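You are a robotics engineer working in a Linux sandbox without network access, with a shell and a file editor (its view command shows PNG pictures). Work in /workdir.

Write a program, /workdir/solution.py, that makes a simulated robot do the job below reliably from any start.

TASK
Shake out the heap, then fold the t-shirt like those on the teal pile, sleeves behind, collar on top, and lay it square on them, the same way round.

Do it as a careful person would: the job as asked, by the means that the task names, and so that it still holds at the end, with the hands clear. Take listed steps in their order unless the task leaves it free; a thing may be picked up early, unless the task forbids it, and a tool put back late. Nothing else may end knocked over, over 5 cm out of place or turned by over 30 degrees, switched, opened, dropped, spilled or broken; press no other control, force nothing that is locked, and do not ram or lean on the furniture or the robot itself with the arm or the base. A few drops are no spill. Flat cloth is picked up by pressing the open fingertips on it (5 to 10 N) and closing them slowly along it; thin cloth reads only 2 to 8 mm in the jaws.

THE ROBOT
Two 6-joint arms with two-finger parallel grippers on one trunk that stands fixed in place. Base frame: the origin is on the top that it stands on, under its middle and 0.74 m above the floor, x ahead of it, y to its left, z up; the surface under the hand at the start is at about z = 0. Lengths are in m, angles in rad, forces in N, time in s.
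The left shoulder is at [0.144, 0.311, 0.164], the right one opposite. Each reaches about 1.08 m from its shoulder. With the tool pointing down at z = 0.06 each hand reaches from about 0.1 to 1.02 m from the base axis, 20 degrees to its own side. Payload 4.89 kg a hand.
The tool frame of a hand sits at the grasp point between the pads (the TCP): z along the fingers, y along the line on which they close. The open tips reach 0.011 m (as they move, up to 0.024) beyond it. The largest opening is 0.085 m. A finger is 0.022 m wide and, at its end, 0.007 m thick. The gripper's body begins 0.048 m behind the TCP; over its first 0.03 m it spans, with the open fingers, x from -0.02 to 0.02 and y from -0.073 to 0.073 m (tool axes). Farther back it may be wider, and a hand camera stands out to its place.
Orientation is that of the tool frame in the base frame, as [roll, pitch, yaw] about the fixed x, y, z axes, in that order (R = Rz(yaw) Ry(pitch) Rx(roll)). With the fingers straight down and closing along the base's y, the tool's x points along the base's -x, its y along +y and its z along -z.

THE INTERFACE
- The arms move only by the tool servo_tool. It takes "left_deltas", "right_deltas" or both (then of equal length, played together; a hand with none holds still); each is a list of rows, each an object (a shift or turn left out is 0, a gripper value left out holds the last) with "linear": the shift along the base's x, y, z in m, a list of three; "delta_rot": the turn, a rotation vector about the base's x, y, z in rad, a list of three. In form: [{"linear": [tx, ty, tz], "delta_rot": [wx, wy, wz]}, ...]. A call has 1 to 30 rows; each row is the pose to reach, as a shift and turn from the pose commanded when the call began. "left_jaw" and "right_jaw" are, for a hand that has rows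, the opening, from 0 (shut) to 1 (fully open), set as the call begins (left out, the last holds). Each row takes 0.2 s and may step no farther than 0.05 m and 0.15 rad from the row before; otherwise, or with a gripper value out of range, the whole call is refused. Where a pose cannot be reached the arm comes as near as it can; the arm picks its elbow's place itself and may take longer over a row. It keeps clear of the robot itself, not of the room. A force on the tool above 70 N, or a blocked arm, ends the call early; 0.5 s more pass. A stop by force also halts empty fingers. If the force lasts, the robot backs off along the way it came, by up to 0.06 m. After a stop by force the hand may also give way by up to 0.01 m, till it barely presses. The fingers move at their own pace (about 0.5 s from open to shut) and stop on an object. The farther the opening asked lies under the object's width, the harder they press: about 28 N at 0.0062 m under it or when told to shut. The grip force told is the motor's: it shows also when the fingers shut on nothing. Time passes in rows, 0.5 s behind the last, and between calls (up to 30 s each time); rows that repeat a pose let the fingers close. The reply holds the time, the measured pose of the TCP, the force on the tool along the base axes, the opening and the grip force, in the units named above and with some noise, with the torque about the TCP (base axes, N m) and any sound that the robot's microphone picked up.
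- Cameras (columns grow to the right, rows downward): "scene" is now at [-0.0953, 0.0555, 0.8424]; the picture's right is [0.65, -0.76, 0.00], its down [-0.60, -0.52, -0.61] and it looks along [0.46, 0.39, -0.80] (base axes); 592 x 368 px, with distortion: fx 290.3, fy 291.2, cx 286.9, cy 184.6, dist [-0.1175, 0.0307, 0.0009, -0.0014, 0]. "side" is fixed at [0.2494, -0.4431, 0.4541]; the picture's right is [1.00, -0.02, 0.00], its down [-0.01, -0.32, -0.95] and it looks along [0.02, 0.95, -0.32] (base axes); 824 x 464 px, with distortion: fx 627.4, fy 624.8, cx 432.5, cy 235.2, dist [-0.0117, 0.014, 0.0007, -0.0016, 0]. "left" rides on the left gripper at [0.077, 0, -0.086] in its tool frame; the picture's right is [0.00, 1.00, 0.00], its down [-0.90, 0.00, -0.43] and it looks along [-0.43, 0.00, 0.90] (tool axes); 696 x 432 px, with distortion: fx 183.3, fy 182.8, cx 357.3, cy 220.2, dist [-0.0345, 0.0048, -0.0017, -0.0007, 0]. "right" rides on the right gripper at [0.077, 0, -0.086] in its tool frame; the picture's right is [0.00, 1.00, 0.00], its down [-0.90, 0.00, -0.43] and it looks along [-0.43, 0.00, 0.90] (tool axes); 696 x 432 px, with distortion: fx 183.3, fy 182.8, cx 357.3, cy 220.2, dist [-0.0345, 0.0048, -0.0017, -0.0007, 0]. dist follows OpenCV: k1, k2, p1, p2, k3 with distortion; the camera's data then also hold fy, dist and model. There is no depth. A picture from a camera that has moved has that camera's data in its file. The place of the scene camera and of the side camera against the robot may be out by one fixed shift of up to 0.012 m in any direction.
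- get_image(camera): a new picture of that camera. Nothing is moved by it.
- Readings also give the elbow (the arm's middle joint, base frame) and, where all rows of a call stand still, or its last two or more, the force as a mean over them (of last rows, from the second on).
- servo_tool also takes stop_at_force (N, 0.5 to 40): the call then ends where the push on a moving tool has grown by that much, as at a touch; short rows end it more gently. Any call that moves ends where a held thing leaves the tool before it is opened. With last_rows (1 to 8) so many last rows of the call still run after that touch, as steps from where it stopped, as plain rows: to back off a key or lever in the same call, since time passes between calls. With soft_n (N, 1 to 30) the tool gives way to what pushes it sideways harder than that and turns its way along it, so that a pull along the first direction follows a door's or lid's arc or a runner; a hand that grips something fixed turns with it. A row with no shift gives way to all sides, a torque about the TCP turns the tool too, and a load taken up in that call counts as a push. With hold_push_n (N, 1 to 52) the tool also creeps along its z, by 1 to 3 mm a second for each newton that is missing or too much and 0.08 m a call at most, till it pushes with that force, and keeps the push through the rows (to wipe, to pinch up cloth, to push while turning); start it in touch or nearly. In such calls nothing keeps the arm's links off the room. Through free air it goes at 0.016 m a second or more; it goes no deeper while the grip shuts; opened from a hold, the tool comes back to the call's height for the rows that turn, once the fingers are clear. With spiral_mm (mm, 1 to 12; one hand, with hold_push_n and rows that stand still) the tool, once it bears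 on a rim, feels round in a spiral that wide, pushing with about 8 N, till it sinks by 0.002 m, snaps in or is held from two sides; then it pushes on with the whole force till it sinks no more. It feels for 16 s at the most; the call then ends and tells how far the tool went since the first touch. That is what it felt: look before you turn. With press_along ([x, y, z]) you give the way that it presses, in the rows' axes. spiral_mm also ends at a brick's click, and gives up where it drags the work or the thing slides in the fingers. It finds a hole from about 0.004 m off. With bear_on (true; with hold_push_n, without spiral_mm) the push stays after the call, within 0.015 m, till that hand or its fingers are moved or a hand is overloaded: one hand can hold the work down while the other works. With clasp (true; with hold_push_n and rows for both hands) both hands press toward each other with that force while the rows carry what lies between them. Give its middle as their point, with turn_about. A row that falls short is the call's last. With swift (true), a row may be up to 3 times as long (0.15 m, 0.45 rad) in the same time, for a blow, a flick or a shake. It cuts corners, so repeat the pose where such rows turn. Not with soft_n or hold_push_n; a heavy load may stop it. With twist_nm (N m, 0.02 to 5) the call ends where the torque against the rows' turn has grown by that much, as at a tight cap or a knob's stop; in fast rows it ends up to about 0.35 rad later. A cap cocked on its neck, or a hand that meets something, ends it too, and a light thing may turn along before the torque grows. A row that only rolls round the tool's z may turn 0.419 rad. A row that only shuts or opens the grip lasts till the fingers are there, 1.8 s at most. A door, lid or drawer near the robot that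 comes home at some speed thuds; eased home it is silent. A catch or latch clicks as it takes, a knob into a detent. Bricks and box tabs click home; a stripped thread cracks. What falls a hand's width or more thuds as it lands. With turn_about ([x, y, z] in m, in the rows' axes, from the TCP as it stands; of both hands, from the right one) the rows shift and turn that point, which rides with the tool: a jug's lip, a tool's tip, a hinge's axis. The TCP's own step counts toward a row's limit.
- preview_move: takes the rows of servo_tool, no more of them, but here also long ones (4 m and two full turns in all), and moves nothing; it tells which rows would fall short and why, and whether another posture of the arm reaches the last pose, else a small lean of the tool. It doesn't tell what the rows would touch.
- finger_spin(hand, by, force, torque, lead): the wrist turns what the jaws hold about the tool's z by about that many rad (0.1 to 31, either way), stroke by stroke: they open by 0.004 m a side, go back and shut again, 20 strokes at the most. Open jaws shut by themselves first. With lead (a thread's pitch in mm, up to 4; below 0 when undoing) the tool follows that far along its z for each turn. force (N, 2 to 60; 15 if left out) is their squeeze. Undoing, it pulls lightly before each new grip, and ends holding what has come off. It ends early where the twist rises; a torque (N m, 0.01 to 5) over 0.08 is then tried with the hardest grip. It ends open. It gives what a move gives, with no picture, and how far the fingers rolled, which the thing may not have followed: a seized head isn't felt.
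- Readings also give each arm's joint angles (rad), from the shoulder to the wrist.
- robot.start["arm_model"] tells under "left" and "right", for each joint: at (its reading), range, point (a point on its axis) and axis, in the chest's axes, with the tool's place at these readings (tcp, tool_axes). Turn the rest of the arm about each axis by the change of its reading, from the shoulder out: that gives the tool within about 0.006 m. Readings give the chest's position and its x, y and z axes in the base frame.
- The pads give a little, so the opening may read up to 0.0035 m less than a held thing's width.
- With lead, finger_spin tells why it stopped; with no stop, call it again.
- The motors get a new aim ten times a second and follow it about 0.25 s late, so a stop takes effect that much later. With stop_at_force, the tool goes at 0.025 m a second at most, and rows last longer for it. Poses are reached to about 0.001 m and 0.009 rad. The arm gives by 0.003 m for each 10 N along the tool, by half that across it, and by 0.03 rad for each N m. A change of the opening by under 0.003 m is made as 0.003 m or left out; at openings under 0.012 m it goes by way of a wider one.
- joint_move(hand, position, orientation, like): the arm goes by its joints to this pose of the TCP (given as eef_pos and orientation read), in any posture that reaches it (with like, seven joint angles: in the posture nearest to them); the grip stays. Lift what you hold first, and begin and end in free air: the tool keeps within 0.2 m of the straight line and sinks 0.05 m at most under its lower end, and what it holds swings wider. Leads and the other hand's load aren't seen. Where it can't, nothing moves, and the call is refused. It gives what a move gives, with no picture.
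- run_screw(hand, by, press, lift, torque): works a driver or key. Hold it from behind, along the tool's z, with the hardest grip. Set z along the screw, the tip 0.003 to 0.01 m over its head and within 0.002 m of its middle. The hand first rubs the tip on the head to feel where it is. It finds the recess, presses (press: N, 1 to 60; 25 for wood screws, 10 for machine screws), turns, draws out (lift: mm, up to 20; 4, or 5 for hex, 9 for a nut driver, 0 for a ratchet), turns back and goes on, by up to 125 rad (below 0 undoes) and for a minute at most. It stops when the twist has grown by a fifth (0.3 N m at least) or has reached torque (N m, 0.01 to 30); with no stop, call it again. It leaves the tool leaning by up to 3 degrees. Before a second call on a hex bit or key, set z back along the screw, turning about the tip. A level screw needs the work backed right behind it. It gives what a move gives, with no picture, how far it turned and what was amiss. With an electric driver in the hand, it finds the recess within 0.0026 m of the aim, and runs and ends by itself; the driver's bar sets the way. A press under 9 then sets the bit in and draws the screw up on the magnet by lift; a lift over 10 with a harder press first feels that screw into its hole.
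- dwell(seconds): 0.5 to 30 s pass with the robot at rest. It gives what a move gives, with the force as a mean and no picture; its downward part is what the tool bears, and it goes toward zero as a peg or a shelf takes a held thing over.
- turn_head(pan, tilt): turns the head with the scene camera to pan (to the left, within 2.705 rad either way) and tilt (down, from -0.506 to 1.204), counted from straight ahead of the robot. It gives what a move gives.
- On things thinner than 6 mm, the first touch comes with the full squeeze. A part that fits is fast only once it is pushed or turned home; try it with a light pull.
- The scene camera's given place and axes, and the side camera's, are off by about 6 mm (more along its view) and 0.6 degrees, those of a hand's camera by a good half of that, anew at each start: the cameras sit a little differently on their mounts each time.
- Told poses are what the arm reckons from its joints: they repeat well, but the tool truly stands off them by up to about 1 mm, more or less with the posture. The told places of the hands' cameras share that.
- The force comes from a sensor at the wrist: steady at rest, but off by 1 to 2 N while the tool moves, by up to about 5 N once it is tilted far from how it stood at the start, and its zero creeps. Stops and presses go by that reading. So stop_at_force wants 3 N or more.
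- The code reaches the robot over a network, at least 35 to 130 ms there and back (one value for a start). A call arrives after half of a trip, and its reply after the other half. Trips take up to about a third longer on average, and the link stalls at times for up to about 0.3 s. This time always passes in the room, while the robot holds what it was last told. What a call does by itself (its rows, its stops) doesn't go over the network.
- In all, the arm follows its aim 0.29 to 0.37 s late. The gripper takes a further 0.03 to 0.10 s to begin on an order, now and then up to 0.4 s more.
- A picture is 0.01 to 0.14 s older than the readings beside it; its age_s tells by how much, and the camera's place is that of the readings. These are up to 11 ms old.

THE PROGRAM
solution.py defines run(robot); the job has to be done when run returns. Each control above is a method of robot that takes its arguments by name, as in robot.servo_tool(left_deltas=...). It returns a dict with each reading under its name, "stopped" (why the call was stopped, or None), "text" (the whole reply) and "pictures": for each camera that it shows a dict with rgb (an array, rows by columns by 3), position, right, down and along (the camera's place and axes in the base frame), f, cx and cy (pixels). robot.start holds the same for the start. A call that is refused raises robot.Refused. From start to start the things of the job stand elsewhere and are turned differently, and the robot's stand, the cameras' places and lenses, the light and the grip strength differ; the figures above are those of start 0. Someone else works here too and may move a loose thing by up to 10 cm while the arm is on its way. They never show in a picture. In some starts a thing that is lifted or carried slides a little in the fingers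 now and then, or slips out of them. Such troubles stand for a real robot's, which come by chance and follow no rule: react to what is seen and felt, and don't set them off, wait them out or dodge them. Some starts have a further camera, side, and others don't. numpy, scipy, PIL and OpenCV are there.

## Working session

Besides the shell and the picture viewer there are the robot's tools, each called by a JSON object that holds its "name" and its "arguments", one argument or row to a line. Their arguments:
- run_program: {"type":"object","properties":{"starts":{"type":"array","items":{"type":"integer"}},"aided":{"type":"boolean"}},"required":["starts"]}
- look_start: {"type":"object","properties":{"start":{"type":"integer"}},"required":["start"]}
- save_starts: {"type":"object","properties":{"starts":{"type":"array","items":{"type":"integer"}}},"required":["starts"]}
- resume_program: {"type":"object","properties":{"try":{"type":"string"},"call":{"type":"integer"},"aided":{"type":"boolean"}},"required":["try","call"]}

Start 0 reads:
t: 0.0
left_eef_pos: [0.3983, 0.5117, 0.3204]
left_orientation: [-3.141, 0.0, -3.14]
left_ft_force: [0.0, 0.0, 0.0]
left_torque: [0.0, 0.0, 0.0]
left_grip_width: 0.0853
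left_grasp_force: 0.0
left_joint angles: [-0.658, -0.407, 0.0, 1.957, 1.55, 1.571, -0.656]
left_elbow: [-0.069, 0.312, 0.554]
right_eef_pos: [0.4713, 0.0559, 0.2847]
right_orientation: [-3.14, 0.0, -3.142]
right_ft_force: [0.0, 0.0, 0.0]
right_torque: [0.0, 0.0, 0.0]
right_grip_width: 0.0853
right_grasp_force: 0.0
right_joint angles: [0.644, 0.3, 0.0, 1.382, 1.681, 1.573, 0.644]
right_elbow: [0.156, -0.3391, 0.57]
chest position: [-0.0002, -0.0001, 0.1639]
chest axes: [[1.0, 0.0, 0.0], [0.0, 1.0, 0.0], [0.0, 0.0, 1.0]]
head pan, tilt: [0.709, 0.92]
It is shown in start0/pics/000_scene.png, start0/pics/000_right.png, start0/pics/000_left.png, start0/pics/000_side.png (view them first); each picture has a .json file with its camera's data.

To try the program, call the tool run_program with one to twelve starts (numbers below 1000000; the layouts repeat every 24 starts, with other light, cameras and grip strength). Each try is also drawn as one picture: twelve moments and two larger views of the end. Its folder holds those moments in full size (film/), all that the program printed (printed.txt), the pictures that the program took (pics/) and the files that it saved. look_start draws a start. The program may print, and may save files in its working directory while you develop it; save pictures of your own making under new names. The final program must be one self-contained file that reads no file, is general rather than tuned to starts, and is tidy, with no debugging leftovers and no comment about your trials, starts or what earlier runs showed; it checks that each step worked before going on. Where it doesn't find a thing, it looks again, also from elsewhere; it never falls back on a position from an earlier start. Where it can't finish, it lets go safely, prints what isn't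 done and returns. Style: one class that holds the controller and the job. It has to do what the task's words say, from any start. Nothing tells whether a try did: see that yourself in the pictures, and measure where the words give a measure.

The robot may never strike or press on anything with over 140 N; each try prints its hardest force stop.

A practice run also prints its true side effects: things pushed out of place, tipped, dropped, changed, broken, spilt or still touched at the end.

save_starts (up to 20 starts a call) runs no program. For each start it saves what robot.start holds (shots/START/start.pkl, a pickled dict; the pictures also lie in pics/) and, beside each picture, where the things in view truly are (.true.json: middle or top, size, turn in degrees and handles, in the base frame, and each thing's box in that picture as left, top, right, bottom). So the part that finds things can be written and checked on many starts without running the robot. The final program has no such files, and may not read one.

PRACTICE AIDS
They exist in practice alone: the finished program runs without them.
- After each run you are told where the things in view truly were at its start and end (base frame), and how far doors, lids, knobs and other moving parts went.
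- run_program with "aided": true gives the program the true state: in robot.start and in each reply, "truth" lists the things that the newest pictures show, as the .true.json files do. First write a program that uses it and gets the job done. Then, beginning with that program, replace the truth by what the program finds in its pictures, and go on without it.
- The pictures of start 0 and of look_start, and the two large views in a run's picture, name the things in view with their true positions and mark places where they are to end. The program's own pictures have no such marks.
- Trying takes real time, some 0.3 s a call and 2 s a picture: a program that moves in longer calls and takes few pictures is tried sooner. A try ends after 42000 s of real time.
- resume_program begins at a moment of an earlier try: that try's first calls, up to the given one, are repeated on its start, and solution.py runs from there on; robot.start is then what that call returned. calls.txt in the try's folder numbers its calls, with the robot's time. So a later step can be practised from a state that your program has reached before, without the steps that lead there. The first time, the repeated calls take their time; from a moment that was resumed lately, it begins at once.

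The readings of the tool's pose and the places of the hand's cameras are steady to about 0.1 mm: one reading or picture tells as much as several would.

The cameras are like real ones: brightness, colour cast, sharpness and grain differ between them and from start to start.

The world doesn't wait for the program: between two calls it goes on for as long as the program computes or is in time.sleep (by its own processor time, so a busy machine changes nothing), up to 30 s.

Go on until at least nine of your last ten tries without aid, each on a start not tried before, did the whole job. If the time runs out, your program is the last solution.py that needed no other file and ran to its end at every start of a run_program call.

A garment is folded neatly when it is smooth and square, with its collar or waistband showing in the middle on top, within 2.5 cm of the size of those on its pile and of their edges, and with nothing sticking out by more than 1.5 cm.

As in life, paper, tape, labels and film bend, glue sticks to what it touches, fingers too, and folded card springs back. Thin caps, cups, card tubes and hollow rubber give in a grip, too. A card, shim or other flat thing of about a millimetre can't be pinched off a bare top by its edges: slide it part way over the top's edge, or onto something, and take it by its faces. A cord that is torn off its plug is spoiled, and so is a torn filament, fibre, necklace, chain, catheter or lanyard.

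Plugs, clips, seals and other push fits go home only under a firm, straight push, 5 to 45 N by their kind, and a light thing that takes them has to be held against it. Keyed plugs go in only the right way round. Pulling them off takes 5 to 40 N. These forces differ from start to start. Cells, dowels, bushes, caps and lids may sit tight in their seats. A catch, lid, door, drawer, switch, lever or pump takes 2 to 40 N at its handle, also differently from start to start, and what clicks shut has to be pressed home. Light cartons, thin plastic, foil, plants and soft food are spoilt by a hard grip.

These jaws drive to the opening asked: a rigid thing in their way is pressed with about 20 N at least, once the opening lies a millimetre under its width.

```bash
cd /workdir; ls -laR . | head -50; nproc; free -g; python3 -c "import sys; print(sys.version)"; pip list 2>/dev/null | head -80
```

```text
.:
total 16
drwxr-xr-x  4 agent agent 4096 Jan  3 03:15 .
drwxr-xr-x 22 root  root  4096 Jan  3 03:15 ..
drwxr-xr-x  2 agent agent 4096 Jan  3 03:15 pics
drwxr-xr-x  3 agent agent 4096 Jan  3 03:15 start0

./pics:
total 8
drwxr-xr-x 2 agent agent 4096 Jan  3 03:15 .
drwxr-xr-x 4 agent agent 4096 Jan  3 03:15 ..

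./start0:
total 12
drwxr-xr-x 3 agent agent 4096 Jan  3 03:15 .
drwxr-xr-x 4 agent agent 4096 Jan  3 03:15 ..
drwxr-xr-x 2 agent agent 4096 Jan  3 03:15 pics

./start0/pics:
total 1460
drwxr-xr-x 2 agent agent   4096 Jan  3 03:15 .
drwxr-xr-x 3 agent agent   4096 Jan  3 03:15 ..
-rw-r--r-- 1 agent agent    275 Jan  1  1970 000_left.json
-rw-r--r-- 1 agent agent 333461 Jan  1  1970 000_left.png
-rw-r--r-- 1 agent agent    277 Jan  1  1970 000_right.json
-rw-r--r-- 1 agent agent 318790 Jan  1  1970 000_right.png
-rw-r--r-- 1 agent agent    277 Jan  1  1970 000_scene.json
-rw-r--r-- 1 agent agent 289395 Jan  1  1970 000_scene.png
-rw-r--r-- 1 agent agent    277 Jan  1  1970 000_side.json
-rw-r--r-- 1 agent agent 524111 Jan  1  1970 000_side.png
2
               total        used        free      shared  buff/cache   available
Mem:               3           0           3           0           0           3
Swap:              0           0           0
3.13.15 (main, Aug  5 2026, 12:25:43) [GCC 15.3.0]
```

View /workdir/start0/pics/000_scene.png

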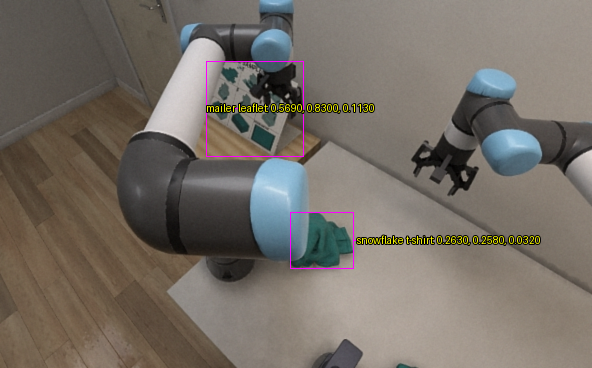

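View /workdir/start0/pics/000_right.png

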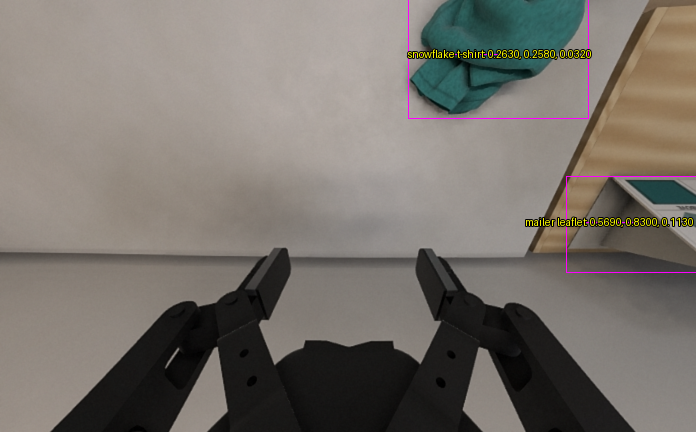

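View /workdir/start0/pics/000_left.png

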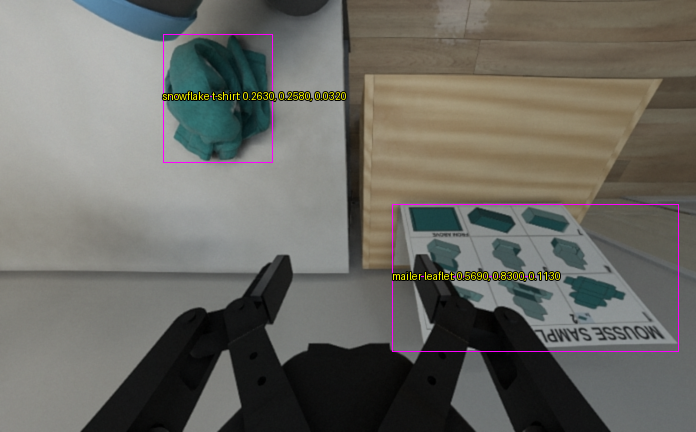

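View /workdir/start0/pics/000_side.png

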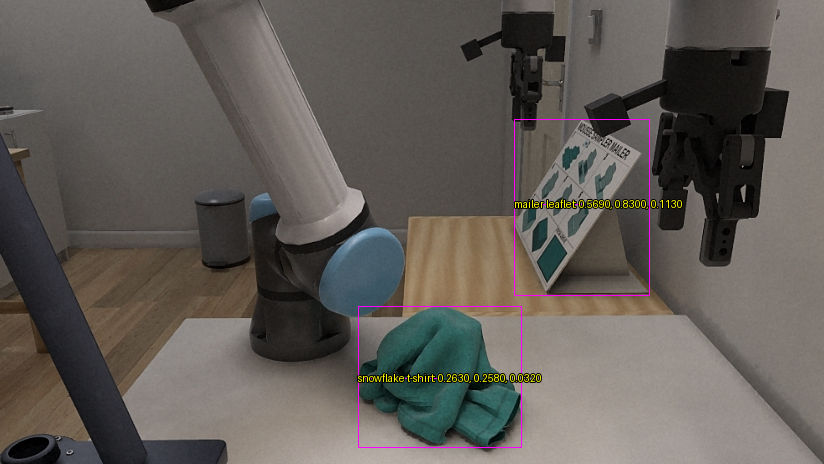

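{"name": "save_starts", "arguments": {
  "starts": [0,1,2,3,4,5,6,7,8,9,10,11,12,13,14,15,16,17,18,19]
}}

```text
shots/0: start.pkl, pics/000_scene.true.json, pics/000_right.true.json, pics/000_left.true.json, pics/000_side.true.json
shots/1: start.pkl, pics/000_scene.true.json, pics/000_right.true.json, pics/000_left.true.json, pics/000_side.true.json
shots/2: start.pkl, pics/000_scene.true.json, pics/000_right.true.json, pics/000_left.true.json, pics/000_side.true.json
shots/3: start.pkl, pics/000_scene.true.json, pics/000_right.true.json, pics/000_left.true.json, pics/000_side.true.json
shots/4: start.pkl, pics/000_scene.true.json, pics/000_right.true.json, pics/000_left.true.json, pics/000_side.true.json
shots/5: start.pkl, pics/000_scene.true.json, pics/000_right.true.json, pics/000_left.true.json, pics/000_side.true.json
shots/6: start.pkl, pics/000_scene.true.json, pics/000_right.true.json, pics/000_left.true.json, pics/000_side.true.json
shots/7: start.pkl, pics/000_scene.true.json, pics/000_right.true.json, pics/000_left.true.json, pics/000_side.true.json
shots/8: start.pkl, pics/000_scene.true.json, pics/000_right.true.json, pics/000_left.true.json, pics/000_side.true.json
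shots/9: start.pkl, pics/000_scene.true.json, pics/000_right.true.json, pics/000_left.true.json, pics/000_side.true.json
shots/10: start.pkl, pics/000_scene.true.json, pics/000_right.true.json, pics/000_left.true.json, pics/000_side.true.json
shots/11: start.pkl, pics/000_scene.true.json, pics/000_right.true.json, pics/000_left.true.json, pics/000_side.true.json
shots/12: start.pkl, pics/000_scene.true.json, pics/000_right.true.json, pics/000_left.true.json, pics/000_side.true.json
shots/13: start.pkl, pics/000_scene.true.json, pics/000_right.true.json, pics/000_left.true.json, pics/000_side.true.json
shots/14: start.pkl, pics/000_scene.true.json, pics/000_right.true.json, pics/000_left.true.json, pics/000_side.true.json
shots/15: start.pkl, pics/000_scene.true.json, pics/000_right.true.json, pics/000_left.true.json, pics/000_side.true.json
shots/16: start.pkl, pics/000_scene.true.json, pics/000_right.true.json, pics/000_left.true.json, pics/000_side.true.json
shots/17: start.pkl, pics/000_scene.true.json, pics/000_right.true.json, pics/000_left.true.json, pics/000_side.true.json
shots/18: start.pkl, pics/000_scene.true.json, pics/000_right.true.json, pics/000_left.true.json, pics/000_side.true.json
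shots/19: start.pkl, pics/000_scene.true.json, pics/000_right.true.json, pics/000_left.true.json, pics/000_side.true.json
```

```bash
cd /workdir; cat start0/pics/*.json; python3 -m pip list 2>/dev/null; python3 -c "
import numpy, scipy, cv2, PIL; print(numpy.__version__, scipy.__version__, cv2.__version__, PIL.__version__)"; which gcc g++ cc clang; python3 -c "import matplotlib"; python3 -c "import torch"; python3 -c "import mujoco"; python3 -c "import numba"
```

```text
{"position": [0.3218, 0.5122, 0.4058], "right": [-0.0007, 1.0, 0.0002], "down": [0.9027, 0.0006, 0.4305], "along": [0.4305, 0.0006, -0.9026], "f": 183.3, "cx": 357.3, "cy": 220.2, "fy": 182.8, "dist": [-0.0345, 0.0048, -0.0017, -0.0007, 0], "model": "radial", "age_s": 0.047}{"position": [0.3959, 0.0565, 0.3709], "right": [0.0009, 1.0, -0.0015], "down": [0.9029, -0.0001, 0.4299], "along": [0.4299, -0.0018, -0.9029], "f": 183.3, "cx": 357.3, "cy": 220.2, "fy": 182.8, "dist": [-0.0345, 0.0048, -0.0017, -0.0007, 0], "model": "radial", "age_s": 0.032}{"position": [-0.0953, 0.0555, 0.8424], "right": [0.651, -0.7591, 0.0], "down": [-0.6036, -0.5177, -0.6063], "along": [0.4603, 0.3947, -0.7952], "f": 290.3, "cx": 286.9, "cy": 184.6, "fy": 291.2, "dist": [-0.1175, 0.0307, 0.0009, -0.0014, 0], "model": "radial", "age_s": 0.052}{"position": [0.2494, -0.4431, 0.4541], "right": [0.9999, -0.0172, 0.0], "down": [-0.0055, -0.3202, -0.9473], "along": [0.0163, 0.9472, -0.3202], "f": 627.4, "cx": 432.5, "cy": 235.2, "fy": 624.8, "dist": [-0.0117, 0.014, 0.0007, -0.0016, 0], "model": "radial", "age_s": 0.046}2.3.5 1.16.1 4.12.0 12.3.0which: no gcc in (/usr/local/sbin:/usr/local/bin:/usr/sbin:/usr/bin:/sbin:/bin)
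which: no g++ in (/usr/local/sbin:/usr/local/bin:/usr/sbin:/usr/bin:/sbin:/bin)
which: no cc in (/usr/local/sbin:/usr/local/bin:/usr/sbin:/usr/bin:/sbin:/bin)
which: no clang in (/usr/local/sbin:/usr/local/bin:/usr/sbin:/usr/bin:/sbin:/bin)
Traceback (most recent call last):
  File "<string>", line 1, in <module>
    import matplotlib
ModuleNotFoundError: No module named 'matplotlib'
Traceback (most recent call last):
  File "<string>", line 1, in <module>
    import torch
ModuleNotFoundError: No module named 'torch'
Traceback (most recent call last):
  File "<string>", line 1, in <module>
    import numba
ModuleNotFoundError: No module named 'numba'
```

```bash
cd /workdir; python3 -c "import mujoco; print(mujoco.__version__)"; python3 -c "
import importlib.metadata as m
for d in m.distributions(): print(d.metadata['Name'], d.version)"; cat shots/0/pics/000_scene.true.json; echo; for i in $(seq 0 19); do echo == $i; python3 - <<E
import json,glob
seen={}
for f in glob.glob('shots/$i/pics/*.true.json'):
    d=json.load(open(f))
    for t in (d if isinstance(d,list) else d.get('things',d)):
        seen[t.get('name')]={k:v for k,v in t.items() if k not in('box','name')}
for k,v in seen.items(): print(k,v)
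E
done
```

```text
3.10.0
opencv-python-headless 4.12.0.88
PyOpenGL 3.1.10
scipy 1.16.1
pillow 12.3.0
fsspec 2024.12.0
numpy 2.3.5
absl-py 2.2.2
glfw 2.10.0
mujoco 3.10.0
etils 1.12.0
typing_extensions 4.15.0
importlib_resources 6.4.4
zipp 3.21.0
{"time_s": 0.0, "things": [{"name": "snowflake t-shirt", "centre": [0.263, 0.258, 0.032], "corners": [[0.159, 0.305, 0.004], [0.315, 0.143, 0.008], [0.364, 0.218, 0.002], [0.188, 0.355, 0.003]], "top_z": 0.111, "own_corners": [[0.184, 0.251, 0.001], [0.256, 0.262, 0.001], [0.316, 0.162, 0.001], [0.205, 0.333, 0.001]], "lies_open": 0.21, "neck": [0.347, 0.239, 0.005], "box": [290, 212, 353, 268]}, {"name": "mailer leaflet", "centre": [0.569, 0.83, 0.113], "size": [0.42, 0.193, 0.265], "yaw": -90.0, "tilt": 0, "foot_top_z": [-0.02, 0.245], "box": [206, 61, 303, 156]}]}
== 0
snowflake t-shirt {'centre': [0.263, 0.258, 0.032], 'corners': [[0.159, 0.305, 0.004], [0.315, 0.143, 0.008], [0.364, 0.218, 0.002], [0.188, 0.355, 0.003]], 'top_z': 0.111, 'own_corners': [[0.184, 0.251, 0.001], [0.256, 0.262, 0.001], [0.316, 0.162, 0.001], [0.205, 0.333, 0.001]], 'lies_open': 0.21, 'neck': [0.347, 0.239, 0.005]}
mailer leaflet {'centre': [0.569, 0.83, 0.113], 'size': [0.42, 0.193, 0.265], 'yaw': -90.0, 'tilt': 0, 'foot_top_z': [-0.02, 0.245]}
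== 1
snowflake t-shirt {'centre': [0.269, 0.269, 0.032], 'corners': [[0.162, 0.306, 0.004], [0.331, 0.157, 0.008], [0.373, 0.237, 0.002], [0.186, 0.359, 0.003]], 'top_z': 0.111, 'own_corners': [[0.191, 0.254, 0.001], [0.262, 0.271, 0.001], [0.33, 0.177, 0.001], [0.205, 0.338, 0.001]], 'lies_open': 0.21, 'neck': [0.355, 0.256, 0.005]}
mailer leaflet {'centre': [0.569, 0.83, 0.113], 'size': [0.42, 0.193, 0.265], 'yaw': -90.0, 'tilt': 0, 'foot_top_z': [-0.02, 0.245]}
== 2
snowflake t-shirt {'centre': [0.294, 0.233, 0.032], 'corners': [[0.222, 0.32, 0.004], [0.291, 0.106, 0.008], [0.368, 0.153, 0.002], [0.269, 0.353, 0.003]], 'top_z': 0.111, 'own_corners': [[0.22, 0.261, 0.001], [0.29, 0.239, 0.001], [0.3, 0.123, 0.001], [0.275, 0.326, 0.001]], 'lies_open': 0.21, 'neck': [0.362, 0.179, 0.005]}
mailer leaflet {'centre': [0.619, 0.88, 0.113], 'size': [0.42, 0.193, 0.265], 'yaw': -90.0, 'tilt': 0, 'foot_top_z': [-0.02, 0.245]}
== 3
snowflake t-shirt {'centre': [0.278, -0.302, 0.032], 'corners': [[0.35, -0.39, 0.004], [0.283, -0.175, 0.008], [0.206, -0.222, 0.002], [0.303, -0.422, 0.003]], 'top_z': 0.111, 'own_corners': [[0.353, -0.33, 0.001], [0.283, -0.308, 0.001], [0.273, -0.192, 0.001], [0.297, -0.395, 0.001]], 'lies_open': 0.2, 'neck': [0.211, -0.247, 0.005]}
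folded teal t-shirt {'centre': [0.379, 0.205, 0.01], 'size': [0.189, 0.229, 0.021], 'yaw': 80.0, 'tilt': 0, 'foot_top_z': [-0.002, 0.022]}
== 4
snowflake t-shirt {'centre': [0.305, 0.615, 0.032], 'corners': [[0.192, 0.62, 0.004], [0.396, 0.526, 0.008], [0.414, 0.614, 0.002], [0.2, 0.677, 0.003]], 'top_z': 0.111, 'own_corners': [[0.234, 0.579, 0.001], [0.297, 0.615, 0.001], [0.39, 0.544, 0.001], [0.224, 0.663, 0.001]], 'lies_open': 0.21, 'neck': [0.391, 0.628, 0.005]}
== 5
snowflake t-shirt {'centre': [0.477, -0.385, 0.032], 'corners': [[0.584, -0.347, 0.004], [0.359, -0.337, 0.008], [0.376, -0.425, 0.002], [0.598, -0.403, 0.004]], 'top_z': 0.111, 'own_corners': [[0.529, -0.324, 0.002], [0.484, -0.382, 0.001], [0.372, -0.351, 0.001], [0.571, -0.399, 0.001]], 'lies_open': 0.21, 'neck': [0.402, -0.429, 0.005]}
folded teal t-shirt {'centre': [0.319, 0.026, 0.01], 'size': [0.189, 0.229, 0.021], 'yaw': 123.0, 'tilt': 0, 'foot_top_z': [-0.002, 0.022]}
== 6
snowflake t-shirt {'centre': [0.256, 0.256, 0.032], 'corners': [[0.144, 0.265, 0.004], [0.344, 0.164, 0.008], [0.365, 0.251, 0.002], [0.154, 0.322, 0.003]], 'top_z': 0.111, 'own_corners': [[0.184, 0.222, 0.001], [0.249, 0.256, 0.001], [0.339, 0.182, 0.001], [0.177, 0.307, 0.001]], 'lies_open': 0.2, 'neck': [0.343, 0.266, 0.005]}
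mailer leaflet {'centre': [0.569, 0.83, 0.113], 'size': [0.42, 0.193, 0.265], 'yaw': -90.0, 'tilt': 0, 'foot_top_z': [-0.02, 0.245]}
== 7
snowflake t-shirt {'centre': [0.233, 0.229, 0.032], 'corners': [[0.148, 0.304, 0.004], [0.25, 0.103, 0.008], [0.318, 0.161, 0.002], [0.189, 0.343, 0.003]], 'top_z': 0.111, 'own_corners': [[0.155, 0.245, 0.001], [0.228, 0.234, 0.001], [0.256, 0.121, 0.001], [0.199, 0.318, 0.001]], 'lies_open': 0.21, 'neck': [0.309, 0.186, 0.005]}
== 8
snowflake t-shirt {'centre': [0.211, 0.247, 0.032], 'corners': [[0.099, 0.257, 0.004], [0.299, 0.154, 0.008], [0.32, 0.242, 0.002], [0.109, 0.313, 0.003]], 'top_z': 0.111, 'own_corners': [[0.139, 0.214, 0.001], [0.204, 0.248, 0.001], [0.293, 0.173, 0.001], [0.132, 0.298, 0.001]], 'lies_open': 0.21, 'neck': [0.298, 0.256, 0.005]}
== 9
snowflake t-shirt {'centre': [0.182, -0.235, 0.031], 'corners': [[0.284, -0.284, 0.004], [0.133, -0.117, 0.008], [0.082, -0.191, 0.002], [0.254, -0.333, 0.003]], 'top_z': 0.109, 'own_corners': [[0.261, -0.229, 0.001], [0.189, -0.238, 0.001], [0.132, -0.136, 0.001], [0.238, -0.311, 0.001]], 'lies_open': 0.2, 'neck': [0.098, -0.212, 0.005]}
folded teal t-shirt {'centre': [0.372, 0.116, 0.01], 'size': [0.189, 0.229, 0.021], 'yaw': 90.0, 'tilt': 0, 'foot_top_z': [-0.002, 0.022]}
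== 10
snowflake t-shirt {'centre': [0.307, 0.222, 0.032], 'corners': [[0.2, 0.258, 0.004], [0.37, 0.111, 0.008], [0.411, 0.191, 0.002], [0.223, 0.311, 0.003]], 'top_z': 0.111, 'own_corners': [[0.229, 0.207, 0.001], [0.3, 0.224, 0.001], [0.369, 0.13, 0.001], [0.242, 0.291, 0.001]], 'lies_open': 0.21, 'neck': [0.393, 0.21, 0.005]}
mailer leaflet {'centre': [0.619, 0.88, 0.113], 'size': [0.42, 0.193, 0.265], 'yaw': -90.0, 'tilt': 0, 'foot_top_z': [-0.02, 0.245]}
== 11
snowflake t-shirt {'centre': [0.319, 0.317, 0.032], 'corners': [[0.21, 0.346, 0.004], [0.389, 0.211, 0.008], [0.425, 0.293, 0.002], [0.23, 0.4, 0.003]], 'top_z': 0.111, 'own_corners': [[0.242, 0.296, 0.001], [0.312, 0.319, 0.001], [0.387, 0.23, 0.001], [0.25, 0.381, 0.001]], 'lies_open': 0.2, 'neck': [0.406, 0.311, 0.005]}
== 12
snowflake t-shirt {'centre': [0.321, 0.225, 0.032], 'corners': [[0.223, 0.28, 0.004], [0.364, 0.105, 0.008], [0.418, 0.176, 0.002], [0.255, 0.328, 0.003]], 'top_z': 0.111, 'own_corners': [[0.242, 0.224, 0.001], [0.315, 0.229, 0.001], [0.366, 0.124, 0.001], [0.27, 0.305, 0.001]], 'lies_open': 0.21, 'neck': [0.404, 0.198, 0.005]}
== 13
snowflake t-shirt {'centre': [0.231, -0.241, 0.032], 'corners': [[0.302, -0.33, 0.004], [0.238, -0.114, 0.008], [0.16, -0.159, 0.002], [0.254, -0.361, 0.003]], 'top_z': 0.111, 'own_corners': [[0.305, -0.271, 0.001], [0.236, -0.247, 0.001], [0.228, -0.131, 0.001], [0.249, -0.334, 0.001]], 'lies_open': 0.21, 'neck': [0.165, -0.185, 0.005]}
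folded teal t-shirt {'centre': [0.408, 0.192, 0.01], 'size': [0.189, 0.229, 0.021], 'yaw': 85.0, 'tilt': 0, 'foot_top_z': [-0.002, 0.022]}
== 14
snowflake t-shirt {'centre': [0.285, 0.287, 0.032], 'corners': [[0.182, 0.334, 0.004], [0.337, 0.171, 0.008], [0.385, 0.247, 0.002], [0.21, 0.384, 0.003]], 'top_z': 0.111, 'own_corners': [[0.206, 0.28, 0.001], [0.278, 0.291, 0.001], [0.337, 0.191, 0.001], [0.227, 0.362, 0.001]], 'lies_open': 0.2, 'neck': [0.369, 0.267, 0.005]}
mailer leaflet {'centre': [0.569, 0.83, 0.113], 'size': [0.42, 0.193, 0.265], 'yaw': -90.0, 'tilt': 0, 'foot_top_z': [-0.02, 0.245]}
== 15
snowflake t-shirt {'centre': [0.516, -0.359, 0.032], 'corners': [[0.629, -0.354, 0.004], [0.417, -0.28, 0.008], [0.408, -0.369, 0.002], [0.627, -0.411, 0.004]], 'top_z': 0.111, 'own_corners': [[0.583, -0.317, 0.002], [0.524, -0.359, 0.001], [0.425, -0.298, 0.001], [0.602, -0.399, 0.001]], 'lies_open': 0.21, 'neck': [0.432, -0.381, 0.005]}
folded teal t-shirt {'centre': [0.276, 0.031, 0.01], 'size': [0.189, 0.229, 0.021], 'yaw': 157.0, 'tilt': 0, 'foot_top_z': [-0.002, 0.022]}
== 16
snowflake t-shirt {'centre': [0.252, -0.312, 0.032], 'corners': [[0.362, -0.337, 0.004], [0.178, -0.209, 0.008], [0.145, -0.292, 0.002], [0.345, -0.391, 0.003]], 'top_z': 0.111, 'own_corners': [[0.328, -0.289, 0.001], [0.26, -0.314, 0.001], [0.181, -0.228, 0.001], [0.324, -0.374, 0.001]], 'lies_open': 0.2, 'neck': [0.165, -0.309, 0.005]}
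folded teal t-shirt {'centre': [0.371, 0.185, 0.01], 'size': [0.189, 0.229, 0.021], 'yaw': 74.0, 'tilt': 0, 'foot_top_z': [-0.002, 0.022]}
== 17
snowflake t-shirt {'centre': [0.28, 0.212, 0.032], 'corners': [[0.198, 0.289, 0.004], [0.293, 0.086, 0.008], [0.363, 0.142, 0.002], [0.24, 0.327, 0.003]], 'top_z': 0.111, 'own_corners': [[0.203, 0.23, 0.001], [0.275, 0.217, 0.001], [0.3, 0.104, 0.001], [0.249, 0.301, 0.001]], 'lies_open': 0.21, 'neck': [0.355, 0.166, 0.005]}
== 18
snowflake t-shirt {'centre': [0.253, 0.173, 0.032], 'corners': [[0.15, 0.218, 0.004], [0.308, 0.059, 0.008], [0.355, 0.135, 0.002], [0.177, 0.269, 0.003]], 'top_z': 0.111, 'own_corners': [[0.175, 0.164, 0.001], [0.246, 0.177, 0.001], [0.308, 0.078, 0.001], [0.194, 0.247, 0.001]], 'lies_open': 0.21, 'neck': [0.339, 0.155, 0.005]}
mailer leaflet {'centre': [0.569, 0.83, 0.113], 'size': [0.42, 0.193, 0.265], 'yaw': -90.0, 'tilt': 0, 'foot_top_z': [-0.02, 0.245]}
== 19
snowflake t-shirt {'centre': [0.285, 0.266, 0.032], 'corners': [[0.187, 0.324, 0.004], [0.324, 0.145, 0.008], [0.38, 0.215, 0.002], [0.221, 0.37, 0.003]], 'top_z': 0.111, 'own_corners': [[0.205, 0.267, 0.001], [0.278, 0.27, 0.001], [0.327, 0.164, 0.001], [0.235, 0.347, 0.001]], 'lies_open': 0.21, 'neck': [0.367, 0.237, 0.005]}
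```

{"name": "save_starts", "arguments": {
  "starts": [20,21,22,23,24,25,26,27,48,49]
}}

```text
shots/20: start.pkl, pics/000_scene.true.json, pics/000_right.true.json, pics/000_left.true.json, pics/000_side.true.json
shots/21: start.pkl, pics/000_scene.true.json, pics/000_right.true.json, pics/000_left.true.json, pics/000_side.true.json
shots/22: start.pkl, pics/000_scene.true.json, pics/000_right.true.json, pics/000_left.true.json, pics/000_side.true.json
shots/23: start.pkl, pics/000_scene.true.json, pics/000_right.true.json, pics/000_left.true.json, pics/000_side.true.json
shots/24: start.pkl, pics/000_scene.true.json, pics/000_right.true.json, pics/000_left.true.json, pics/000_side.true.json
shots/25: start.pkl, pics/000_scene.true.json, pics/000_right.true.json, pics/000_left.true.json, pics/000_side.true.json
shots/26: start.pkl, pics/000_scene.true.json, pics/000_right.true.json, pics/000_left.true.json, pics/000_side.true.json
shots/27: start.pkl, pics/000_scene.true.json, pics/000_right.true.json, pics/000_left.true.json, pics/000_side.true.json
shots/48: start.pkl, pics/000_scene.true.json, pics/000_right.true.json, pics/000_left.true.json, pics/000_side.true.json
shots/49: start.pkl, pics/000_scene.true.json, pics/000_right.true.json, pics/000_left.true.json, pics/000_side.true.json
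```

```bash
cd /workdir; mkdir -p tools view; cat > tools/mont.py <<'E'
import cv2, numpy as np, sys
def montage(ims, cols, w=None, labels=None):
    ims=[cv2.imread(i) if isinstance(i,str) else i for i in ims]
    if w is None: w=max(i.shape[1] for i in ims)
    ims=[cv2.resize(i,(w,int(round(i.shape[0]*w/i.shape[1]))),interpolation=cv2.INTER_AREA if w<i.shape[1] else cv2.INTER_CUBIC) for i in ims]
    h=max(i.shape[0] for i in ims)
    rows=(len(ims)+cols-1)//cols
    out=np.zeros((rows*h,cols*w,3),np.uint8)
    for k,i in enumerate(ims):
        if i.ndim==2: i=cv2.cvtColor(i,cv2.COLOR_GRAY2BGR)
        i=i.copy()
        if labels: cv2.putText(i,str(labels[k]),(4,16),0,0.5,(0,255,255),1,cv2.LINE_AA)
        out[(k//cols)*h:(k//cols)*h+i.shape[0],(k%cols)*w:(k%cols+1)*w]=i
    return out
if __name__=='__main__':
    out,cols,w=sys.argv[1],int(sys.argv[2]),int(sys.argv[3])
    f=sys.argv[4:]
    cv2.imwrite(out,montage(f,cols,w,[x.replace('/pics','').replace('.png','')[-28:] for x in f]))
E
python3 tools/mont.py view/a.png 4 480 $(for i in $(seq 0 23); do echo shots/$i/pics/000_scene.png; done)
python3 - <<'E'
import pickle,numpy as np
np.set_printoptions(precision=3,suppress=True,linewidth=200)
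d=pickle.load(open('/workdir/shots/0/start.pkl','rb'))
for k,v in d.items():
    if k=='pictures':
        for c,p in v.items(): print(c,{a:(b if a!='rgb' else b.shape) for a,b in p.items()})
    else: print(k,repr(v))
for i in list(range(28))+[48,49]:
    d=pickle.load(open(f'/workdir/shots/{i}/start.pkl','rb'))
    print(i,d['left_eef_pos'],d['right_eef_pos'],d['pictures']['scene']['position'],d.get('head pan, tilt'),{c:(p['rgb'].shape[1],round(p['f'])) for c,p in d['pictures'].items()})
E
```

```text
stopped None
text 't: 0.0\nleft_eef_pos: [0.3983, 0.5117, 0.3204]\nleft_orientation: [-3.141, 0.0, -3.14]\nleft_ft_force: [0.0, 0.0, 0.0]\nleft_torque: [0.0, 0.0, 0.0]\nleft_grip_width: 0.0853\nleft_grasp_force: 0.0\nleft_joint angles: [-0.658, -0.407, 0.0, 1.957, 1.55, 1.571, -0.656]\nleft_elbow: [-0.069, 0.312, 0.554]\nright_eef_pos: [0.4713, 0.0559, 0.2847]\nright_orientation: [-3.14, 0.0, -3.142]\nright_ft_force: [0.0, 0.0, 0.0]\nright_torque: [0.0, 0.0, 0.0]\nright_grip_width: 0.0853\nright_grasp_force: 0.0\nright_joint angles: [0.644, 0.3, 0.0, 1.382, 1.681, 1.573, 0.644]\nright_elbow: [0.156, -0.3391, 0.57]\nchest position: [-0.0002, -0.0001, 0.1639]\nchest axes: [[1.0, 0.0, 0.0], [0.0, 1.0, 0.0], [0.0, 0.0, 1.0]]\nhead pan, tilt: [0.709, 0.92]'
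t 0.0
left_eef_pos [0.3983, 0.5117, 0.3204]
left_orientation [-3.141, 0.0, -3.14]
left_ft_force [0.0, 0.0, 0.0]
left_torque [0.0, 0.0, 0.0]
left_grip_width 0.0853
left_grasp_force 0.0
left_joint angles [-0.658, -0.407, 0.0, 1.957, 1.55, 1.571, -0.656]
left_elbow [-0.069, 0.312, 0.554]
right_eef_pos [0.4713, 0.0559, 0.2847]
right_orientation [-3.14, 0.0, -3.142]
right_ft_force [0.0, 0.0, 0.0]
right_torque [0.0, 0.0, 0.0]
right_grip_width 0.0853
right_grasp_force 0.0
right_joint angles [0.644, 0.3, 0.0, 1.382, 1.681, 1.573, 0.644]
right_elbow [0.156, -0.3391, 0.57]
chest position [-0.0002, -0.0001, 0.1639]
chest axes [[1.0, 0.0, 0.0], [0.0, 1.0, 0.0], [0.0, 0.0, 1.0]]
head pan, tilt [0.709, 0.92]
scene {'position': array([-0.095,  0.056,  0.842]), 'right': array([ 0.651, -0.759,  0.   ]), 'down': array([-0.604, -0.518, -0.606]), 'along': array([ 0.46 ,  0.395, -0.795]), 'f': 290.3, 'cx': 286.9, 'cy': 184.6, 'fy': 291.2, 'dist': array([-0.117,  0.031,  0.001, -0.001,  0.   ]), 'model': 'radial', 'age_s': 0.052, 'rgb': (368, 592, 3)}
right {'position': array([0.396, 0.057, 0.371]), 'right': array([ 0.001,  1.   , -0.002]), 'down': array([ 0.903, -0.   ,  0.43 ]), 'along': array([ 0.43 , -0.002, -0.903]), 'f': 183.3, 'cx': 357.3, 'cy': 220.2, 'fy': 182.8, 'dist': array([-0.035,  0.005, -0.002, -0.001,  0.   ]), 'model': 'radial', 'age_s': 0.032, 'rgb': (432, 696, 3)}
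left {'position': array([0.322, 0.512, 0.406]), 'right': array([-0.001,  1.   ,  0.   ]), 'down': array([0.903, 0.001, 0.43 ]), 'along': array([ 0.43 ,  0.001, -0.903]), 'f': 183.3, 'cx': 357.3, 'cy': 220.2, 'fy': 182.8, 'dist': array([-0.035,  0.005, -0.002, -0.001,  0.   ]), 'model': 'radial', 'age_s': 0.047, 'rgb': (432, 696, 3)}
side {'position': array([ 0.249, -0.443,  0.454]), 'right': array([ 1.   , -0.017,  0.   ]), 'down': array([-0.005, -0.32 , -0.947]), 'along': array([ 0.016,  0.947, -0.32 ]), 'f': 627.4, 'cx': 432.5, 'cy': 235.2, 'fy': 624.8, 'dist': array([-0.012,  0.014,  0.001, -0.002,  0.   ]), 'model': 'radial', 'age_s': 0.046, 'rgb': (464, 824, 3)}
arm_model {'left': {'at': [-0.65799, -0.40701, 0.0, 1.95739, 1.55073, 1.5701, -0.65589], 'range': [[-2.96706, 2.96706], [-1.65806, 1.95477], [0.0, 0.0], [0.03491, 2.86234], [-1.15192, 4.76475], [-2.96706, 2.96706], [-3.05433, 3.05433]], 'point': [[0.06, 0.42, 0.0], [0.1444, 0.3108, 0.0], [0.1444, 0.3108, 0.0], [-0.0689, 0.3116, 0.3903], [0.2412, 0.5512, 0.3983], [0.3189, 0.4508, 0.3983], [0.3981, 0.5119, 0.2984]], 'axis': [[0.0, 0.0, -1.0], [-0.6116, 0.7912, 0.0], [0.0, 0.0, 0.0], [-0.6116, 0.7912, 0.0], [0.6116, -0.7912, 0.0], [0.7912, 0.6116, 0.0004], [-0.0008, 0.0004, 1.0]], 'slides': [False, False, False, False, False, False, False], 'tcp': [0.3982, 0.5118, 0.1563], 'tool_axes': [[-1.0, -0.0021, -0.0008], [-0.0021, 1.0, -0.0004], [0.0008, -0.0004, -1.0]]}, 'right': {'at': [0.64403, 0.29967, 0.0, 1.3816, 1.67988, 1.57219, 0.6435], 'range': [[-2.96706, 2.96706], [-1.65806, 1.95477], [0.0, 0.0], [0.03491, 2.86234], [-1.15192, 4.76475], [-2.96706, 2.96706], [-3.05433, 3.05433]], 'point': [[0.06, -0.42, 0.0], [-0.0229, -0.3096, 0.0], [-0.0229, -0.3096, 0.0], [0.1561, -0.3391, 0.4061], [0.4677, -0.1051, 0.3629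], [0.3914, -0.0036, 0.3629], [0.4714, 0.0563, 0.2628]], 'axis': [[0.0, 0.0, 1.0], [-0.6005, 0.7997, 0.0], [0.0, 0.0, 0.0], [-0.6005, 0.7997, 0.0], [0.6005, -0.7997, 0.0], [-0.7997, -0.6005, 0.0013], [-0.0002, -0.0019, -1.0]], 'slides': [False, False, False, False, False, False, False], 'tcp': [0.4713, 0.056, 0.1207], 'tool_axes': [[-1.0, -0.0006, 0.0002], [-0.0006, 1.0, -0.0019], [-0.0002, -0.0019, -1.0]]}}
0 [0.3983, 0.5117, 0.3204] [0.4713, 0.0559, 0.2847] [-0.095  0.056  0.842] [0.709, 0.92] {'scene': (592, 290), 'right': (696, 183), 'left': (696, 183), 'side': (824, 627)}
1 [0.4548, 0.6056, 0.3297] [0.3807, 0.0769, 0.3589] [-0.101  0.042  0.83 ] [0.618, 1.079] {'scene': (592, 265), 'right': (696, 183), 'left': (696, 183), 'side': (824, 627)}
2 [0.3974, 0.5895, 0.3066] [0.3883, 0.0139, 0.3345] [-0.097  0.05   0.837] [0.67, 0.99] {'scene': (592, 354), 'right': (696, 183), 'left': (696, 183), 'side': (824, 627)}
3 [0.4663, -0.0901, 0.3471] [0.4758, -0.5851, 0.3324] [-0.094 -0.038  0.832] [-0.52, 1.044] {'scene': (592, 326), 'right': (696, 183), 'left': (696, 183), 'side': (824, 627)}
4 [0.3763, 0.5272, 0.3605] [0.4749, 0.0091, 0.2887] [-0.109  0.072  0.846] [0.962, 0.873] {'scene': (592, 351), 'right': (696, 183), 'left': (696, 183), 'side': (824, 627)}
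5 [0.4751, -0.014, 0.2652] [0.484, -0.5036, 0.3207] [-0.076 -0.034  0.85 ] [-0.387, 0.84] {'scene': (592, 332), 'right': (696, 183), 'left': (696, 183), 'side': (824, 627)}
6 [0.3893, 0.5169, 0.3324] [0.4713, 0.0573, 0.292] [-0.122  0.055  0.825] [0.962, 1.147] {'scene': (592, 342), 'right': (696, 183), 'left': (696, 183), 'side': (824, 627)}
7 [0.4622, 0.4847, 0.3334] [0.3853, 0.0487, 0.364] [-0.097  0.031  0.827] [0.452, 1.115] {'scene': (592, 355), 'right': (696, 183), 'left': (696, 183), 'side': (824, 627)}
8 [0.3072, 0.3625, 0.3434] [0.3877, 0.026, 0.3293] [-0.099  0.033  0.827] [0.503, 1.122] {'scene': (592, 272), 'right': (696, 183), 'left': (696, 183), 'side': (824, 627)}
9 [0.5604, -0.0261, 0.3167] [0.4076, -0.6096, 0.2788] [-0.104 -0.04   0.826] [-0.623, 1.129] {'scene': (592, 333), 'right': (696, 183), 'left': (696, 183), 'side': (824, 627)}
10 [0.5277, 0.5532, 0.3533] [0.388, 0.0263, 0.3657] [-0.096  0.036  0.83 ] [0.504, 1.072] {'scene': (592, 264), 'right': (696, 183), 'left': (696, 183), 'side': (824, 627)}
11 [0.3437, 0.4869, 0.2762] [0.3872, 0.031, 0.3437] [-0.092  0.036  0.833] [0.483, 1.033] {'scene': (592, 293), 'right': (696, 183), 'left': (696, 183), 'side': (824, 627)}
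12 [0.4866, 0.5379, 0.3327] [0.3886, 0.0061, 0.3705] [-0.09   0.026  0.831] [0.351, 1.058] {'scene': (592, 357), 'right': (696, 183), 'left': (696, 183), 'side': (824, 627)}
13 [0.5598, -0.0412, 0.3045] [0.3056, -0.3626, 0.4531] [-0.095 -0.024  0.827] [-0.356, 1.124] {'scene': (592, 294), 'right': (696, 183), 'left': (696, 183), 'side': (824, 627)}
14 [0.3842, 0.5251, 0.2816] [0.4697, 0.0682, 0.266] [-0.102  0.055  0.836] [0.757, 0.997] {'scene': (592, 342), 'right': (696, 183), 'left': (696, 183), 'side': (824, 627)}
15 [0.5616, -0.0227, 0.3418] [0.4705, -0.4909, 0.3067] [-0.072 -0.011  0.848] [-0.127, 0.862] {'scene': (592, 262), 'right': (696, 183), 'left': (696, 183), 'side': (824, 627)}
16 [0.3883, -0.0126, 0.3647] [0.3206, -0.4608, 0.3564] [-0.114 -0.066  0.837] [-0.958, 0.984] {'scene': (592, 350), 'right': (696, 183), 'left': (696, 183), 'side': (824, 627)}
17 [0.3701, 0.5498, 0.3014] [0.4712, 0.0574, 0.2881] [-0.091  0.023  0.829] [0.318, 1.082] {'scene': (592, 354), 'right': (696, 183), 'left': (696, 183), 'side': (824, 627)}
18 [0.487, 0.5025, 0.3125] [0.3874, 0.011, 0.3546] [-0.09   0.018  0.829] [0.251, 1.084] {'scene': (592, 299), 'right': (696, 183), 'left': (696, 183), 'side': (824, 627)}
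19 [0.3405, 0.5139, 0.3052] [0.5606, 0.019, 0.3074] [-0.112  0.062  0.835] [0.911, 1.005] {'scene': (592, 334), 'right': (696, 183), 'left': (696, 183), 'side': (824, 627)}
20 [0.4271, 0.5755, 0.3249] [0.3884, 0.0033, 0.348] [-0.086  0.051  0.848] [0.609, 0.853] {'scene': (592, 321), 'right': (696, 183), 'left': (696, 183), 'side': (824, 627)}
21 [0.474, -0.0239, 0.2645] [0.5073, -0.5347, 0.2988] [-0.1   -0.022  0.823] [-0.349, 1.183] {'scene': (592, 356), 'right': (696, 183), 'left': (696, 183), 'side': (824, 627)}
22 [0.4677, -0.082, 0.3308] [0.5045, -0.5375, 0.3512] [-0.11  -0.048  0.827] [-0.763, 1.121] {'scene': (592, 305), 'right': (696, 183), 'left': (696, 183), 'side': (824, 627)}
23 [0.3832, -0.0633, 0.3228] [0.4328, -0.5055, 0.3411] [-0.102 -0.048  0.832] [-0.686, 1.051] {'scene': (592, 300), 'right': (696, 183), 'left': (696, 183), 'side': (824, 627)}
24 [0.3943, 0.5309, 0.3583] [0.3863, 0.0379, 0.3623] [-0.107  0.058  0.835] [0.836, 1.014] {'scene': (592, 305), 'right': (696, 183), 'left': (696, 183), 'side': (824, 627)}
25 [0.4838, 0.6151, 0.3231] [0.4659, 0.0895, 0.2749] [-0.095  0.034  0.83 ] [0.475, 1.073] {'scene': (592, 268), 'right': (696, 183), 'left': (696, 183), 'side': (824, 627)}
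26 [0.4101, 0.5184, 0.298] [0.4666, 0.0917, 0.2748] [-0.125  0.052  0.822] [0.976, 1.201] {'scene': (592, 262), 'right': (696, 183), 'left': (696, 183), 'side': (824, 627)}
27 [0.3858, -0.0455, 0.3644] [0.4642, -0.5842, 0.3221] [-0.097 -0.042  0.832] [-0.579, 1.044] {'scene': (592, 323), 'right': (696, 183), 'left': (696, 183), 'side': (824, 627)}
48 [0.4623, 0.5207, 0.3331] [0.388, 0.0082, 0.3654] [-0.115  0.071  0.84 ] [1.005, 0.942] {'scene': (592, 276), 'right': (696, 183), 'left': (696, 183), 'side': (824, 627)}
49 [0.4888, 0.5299, 0.3064] [0.4747, 0.0037, 0.2954] [-0.11   0.059  0.834] [0.874, 1.023] {'scene': (592, 283), 'right': (696, 183), 'left': (696, 183), 'side': (824, 627)}
```

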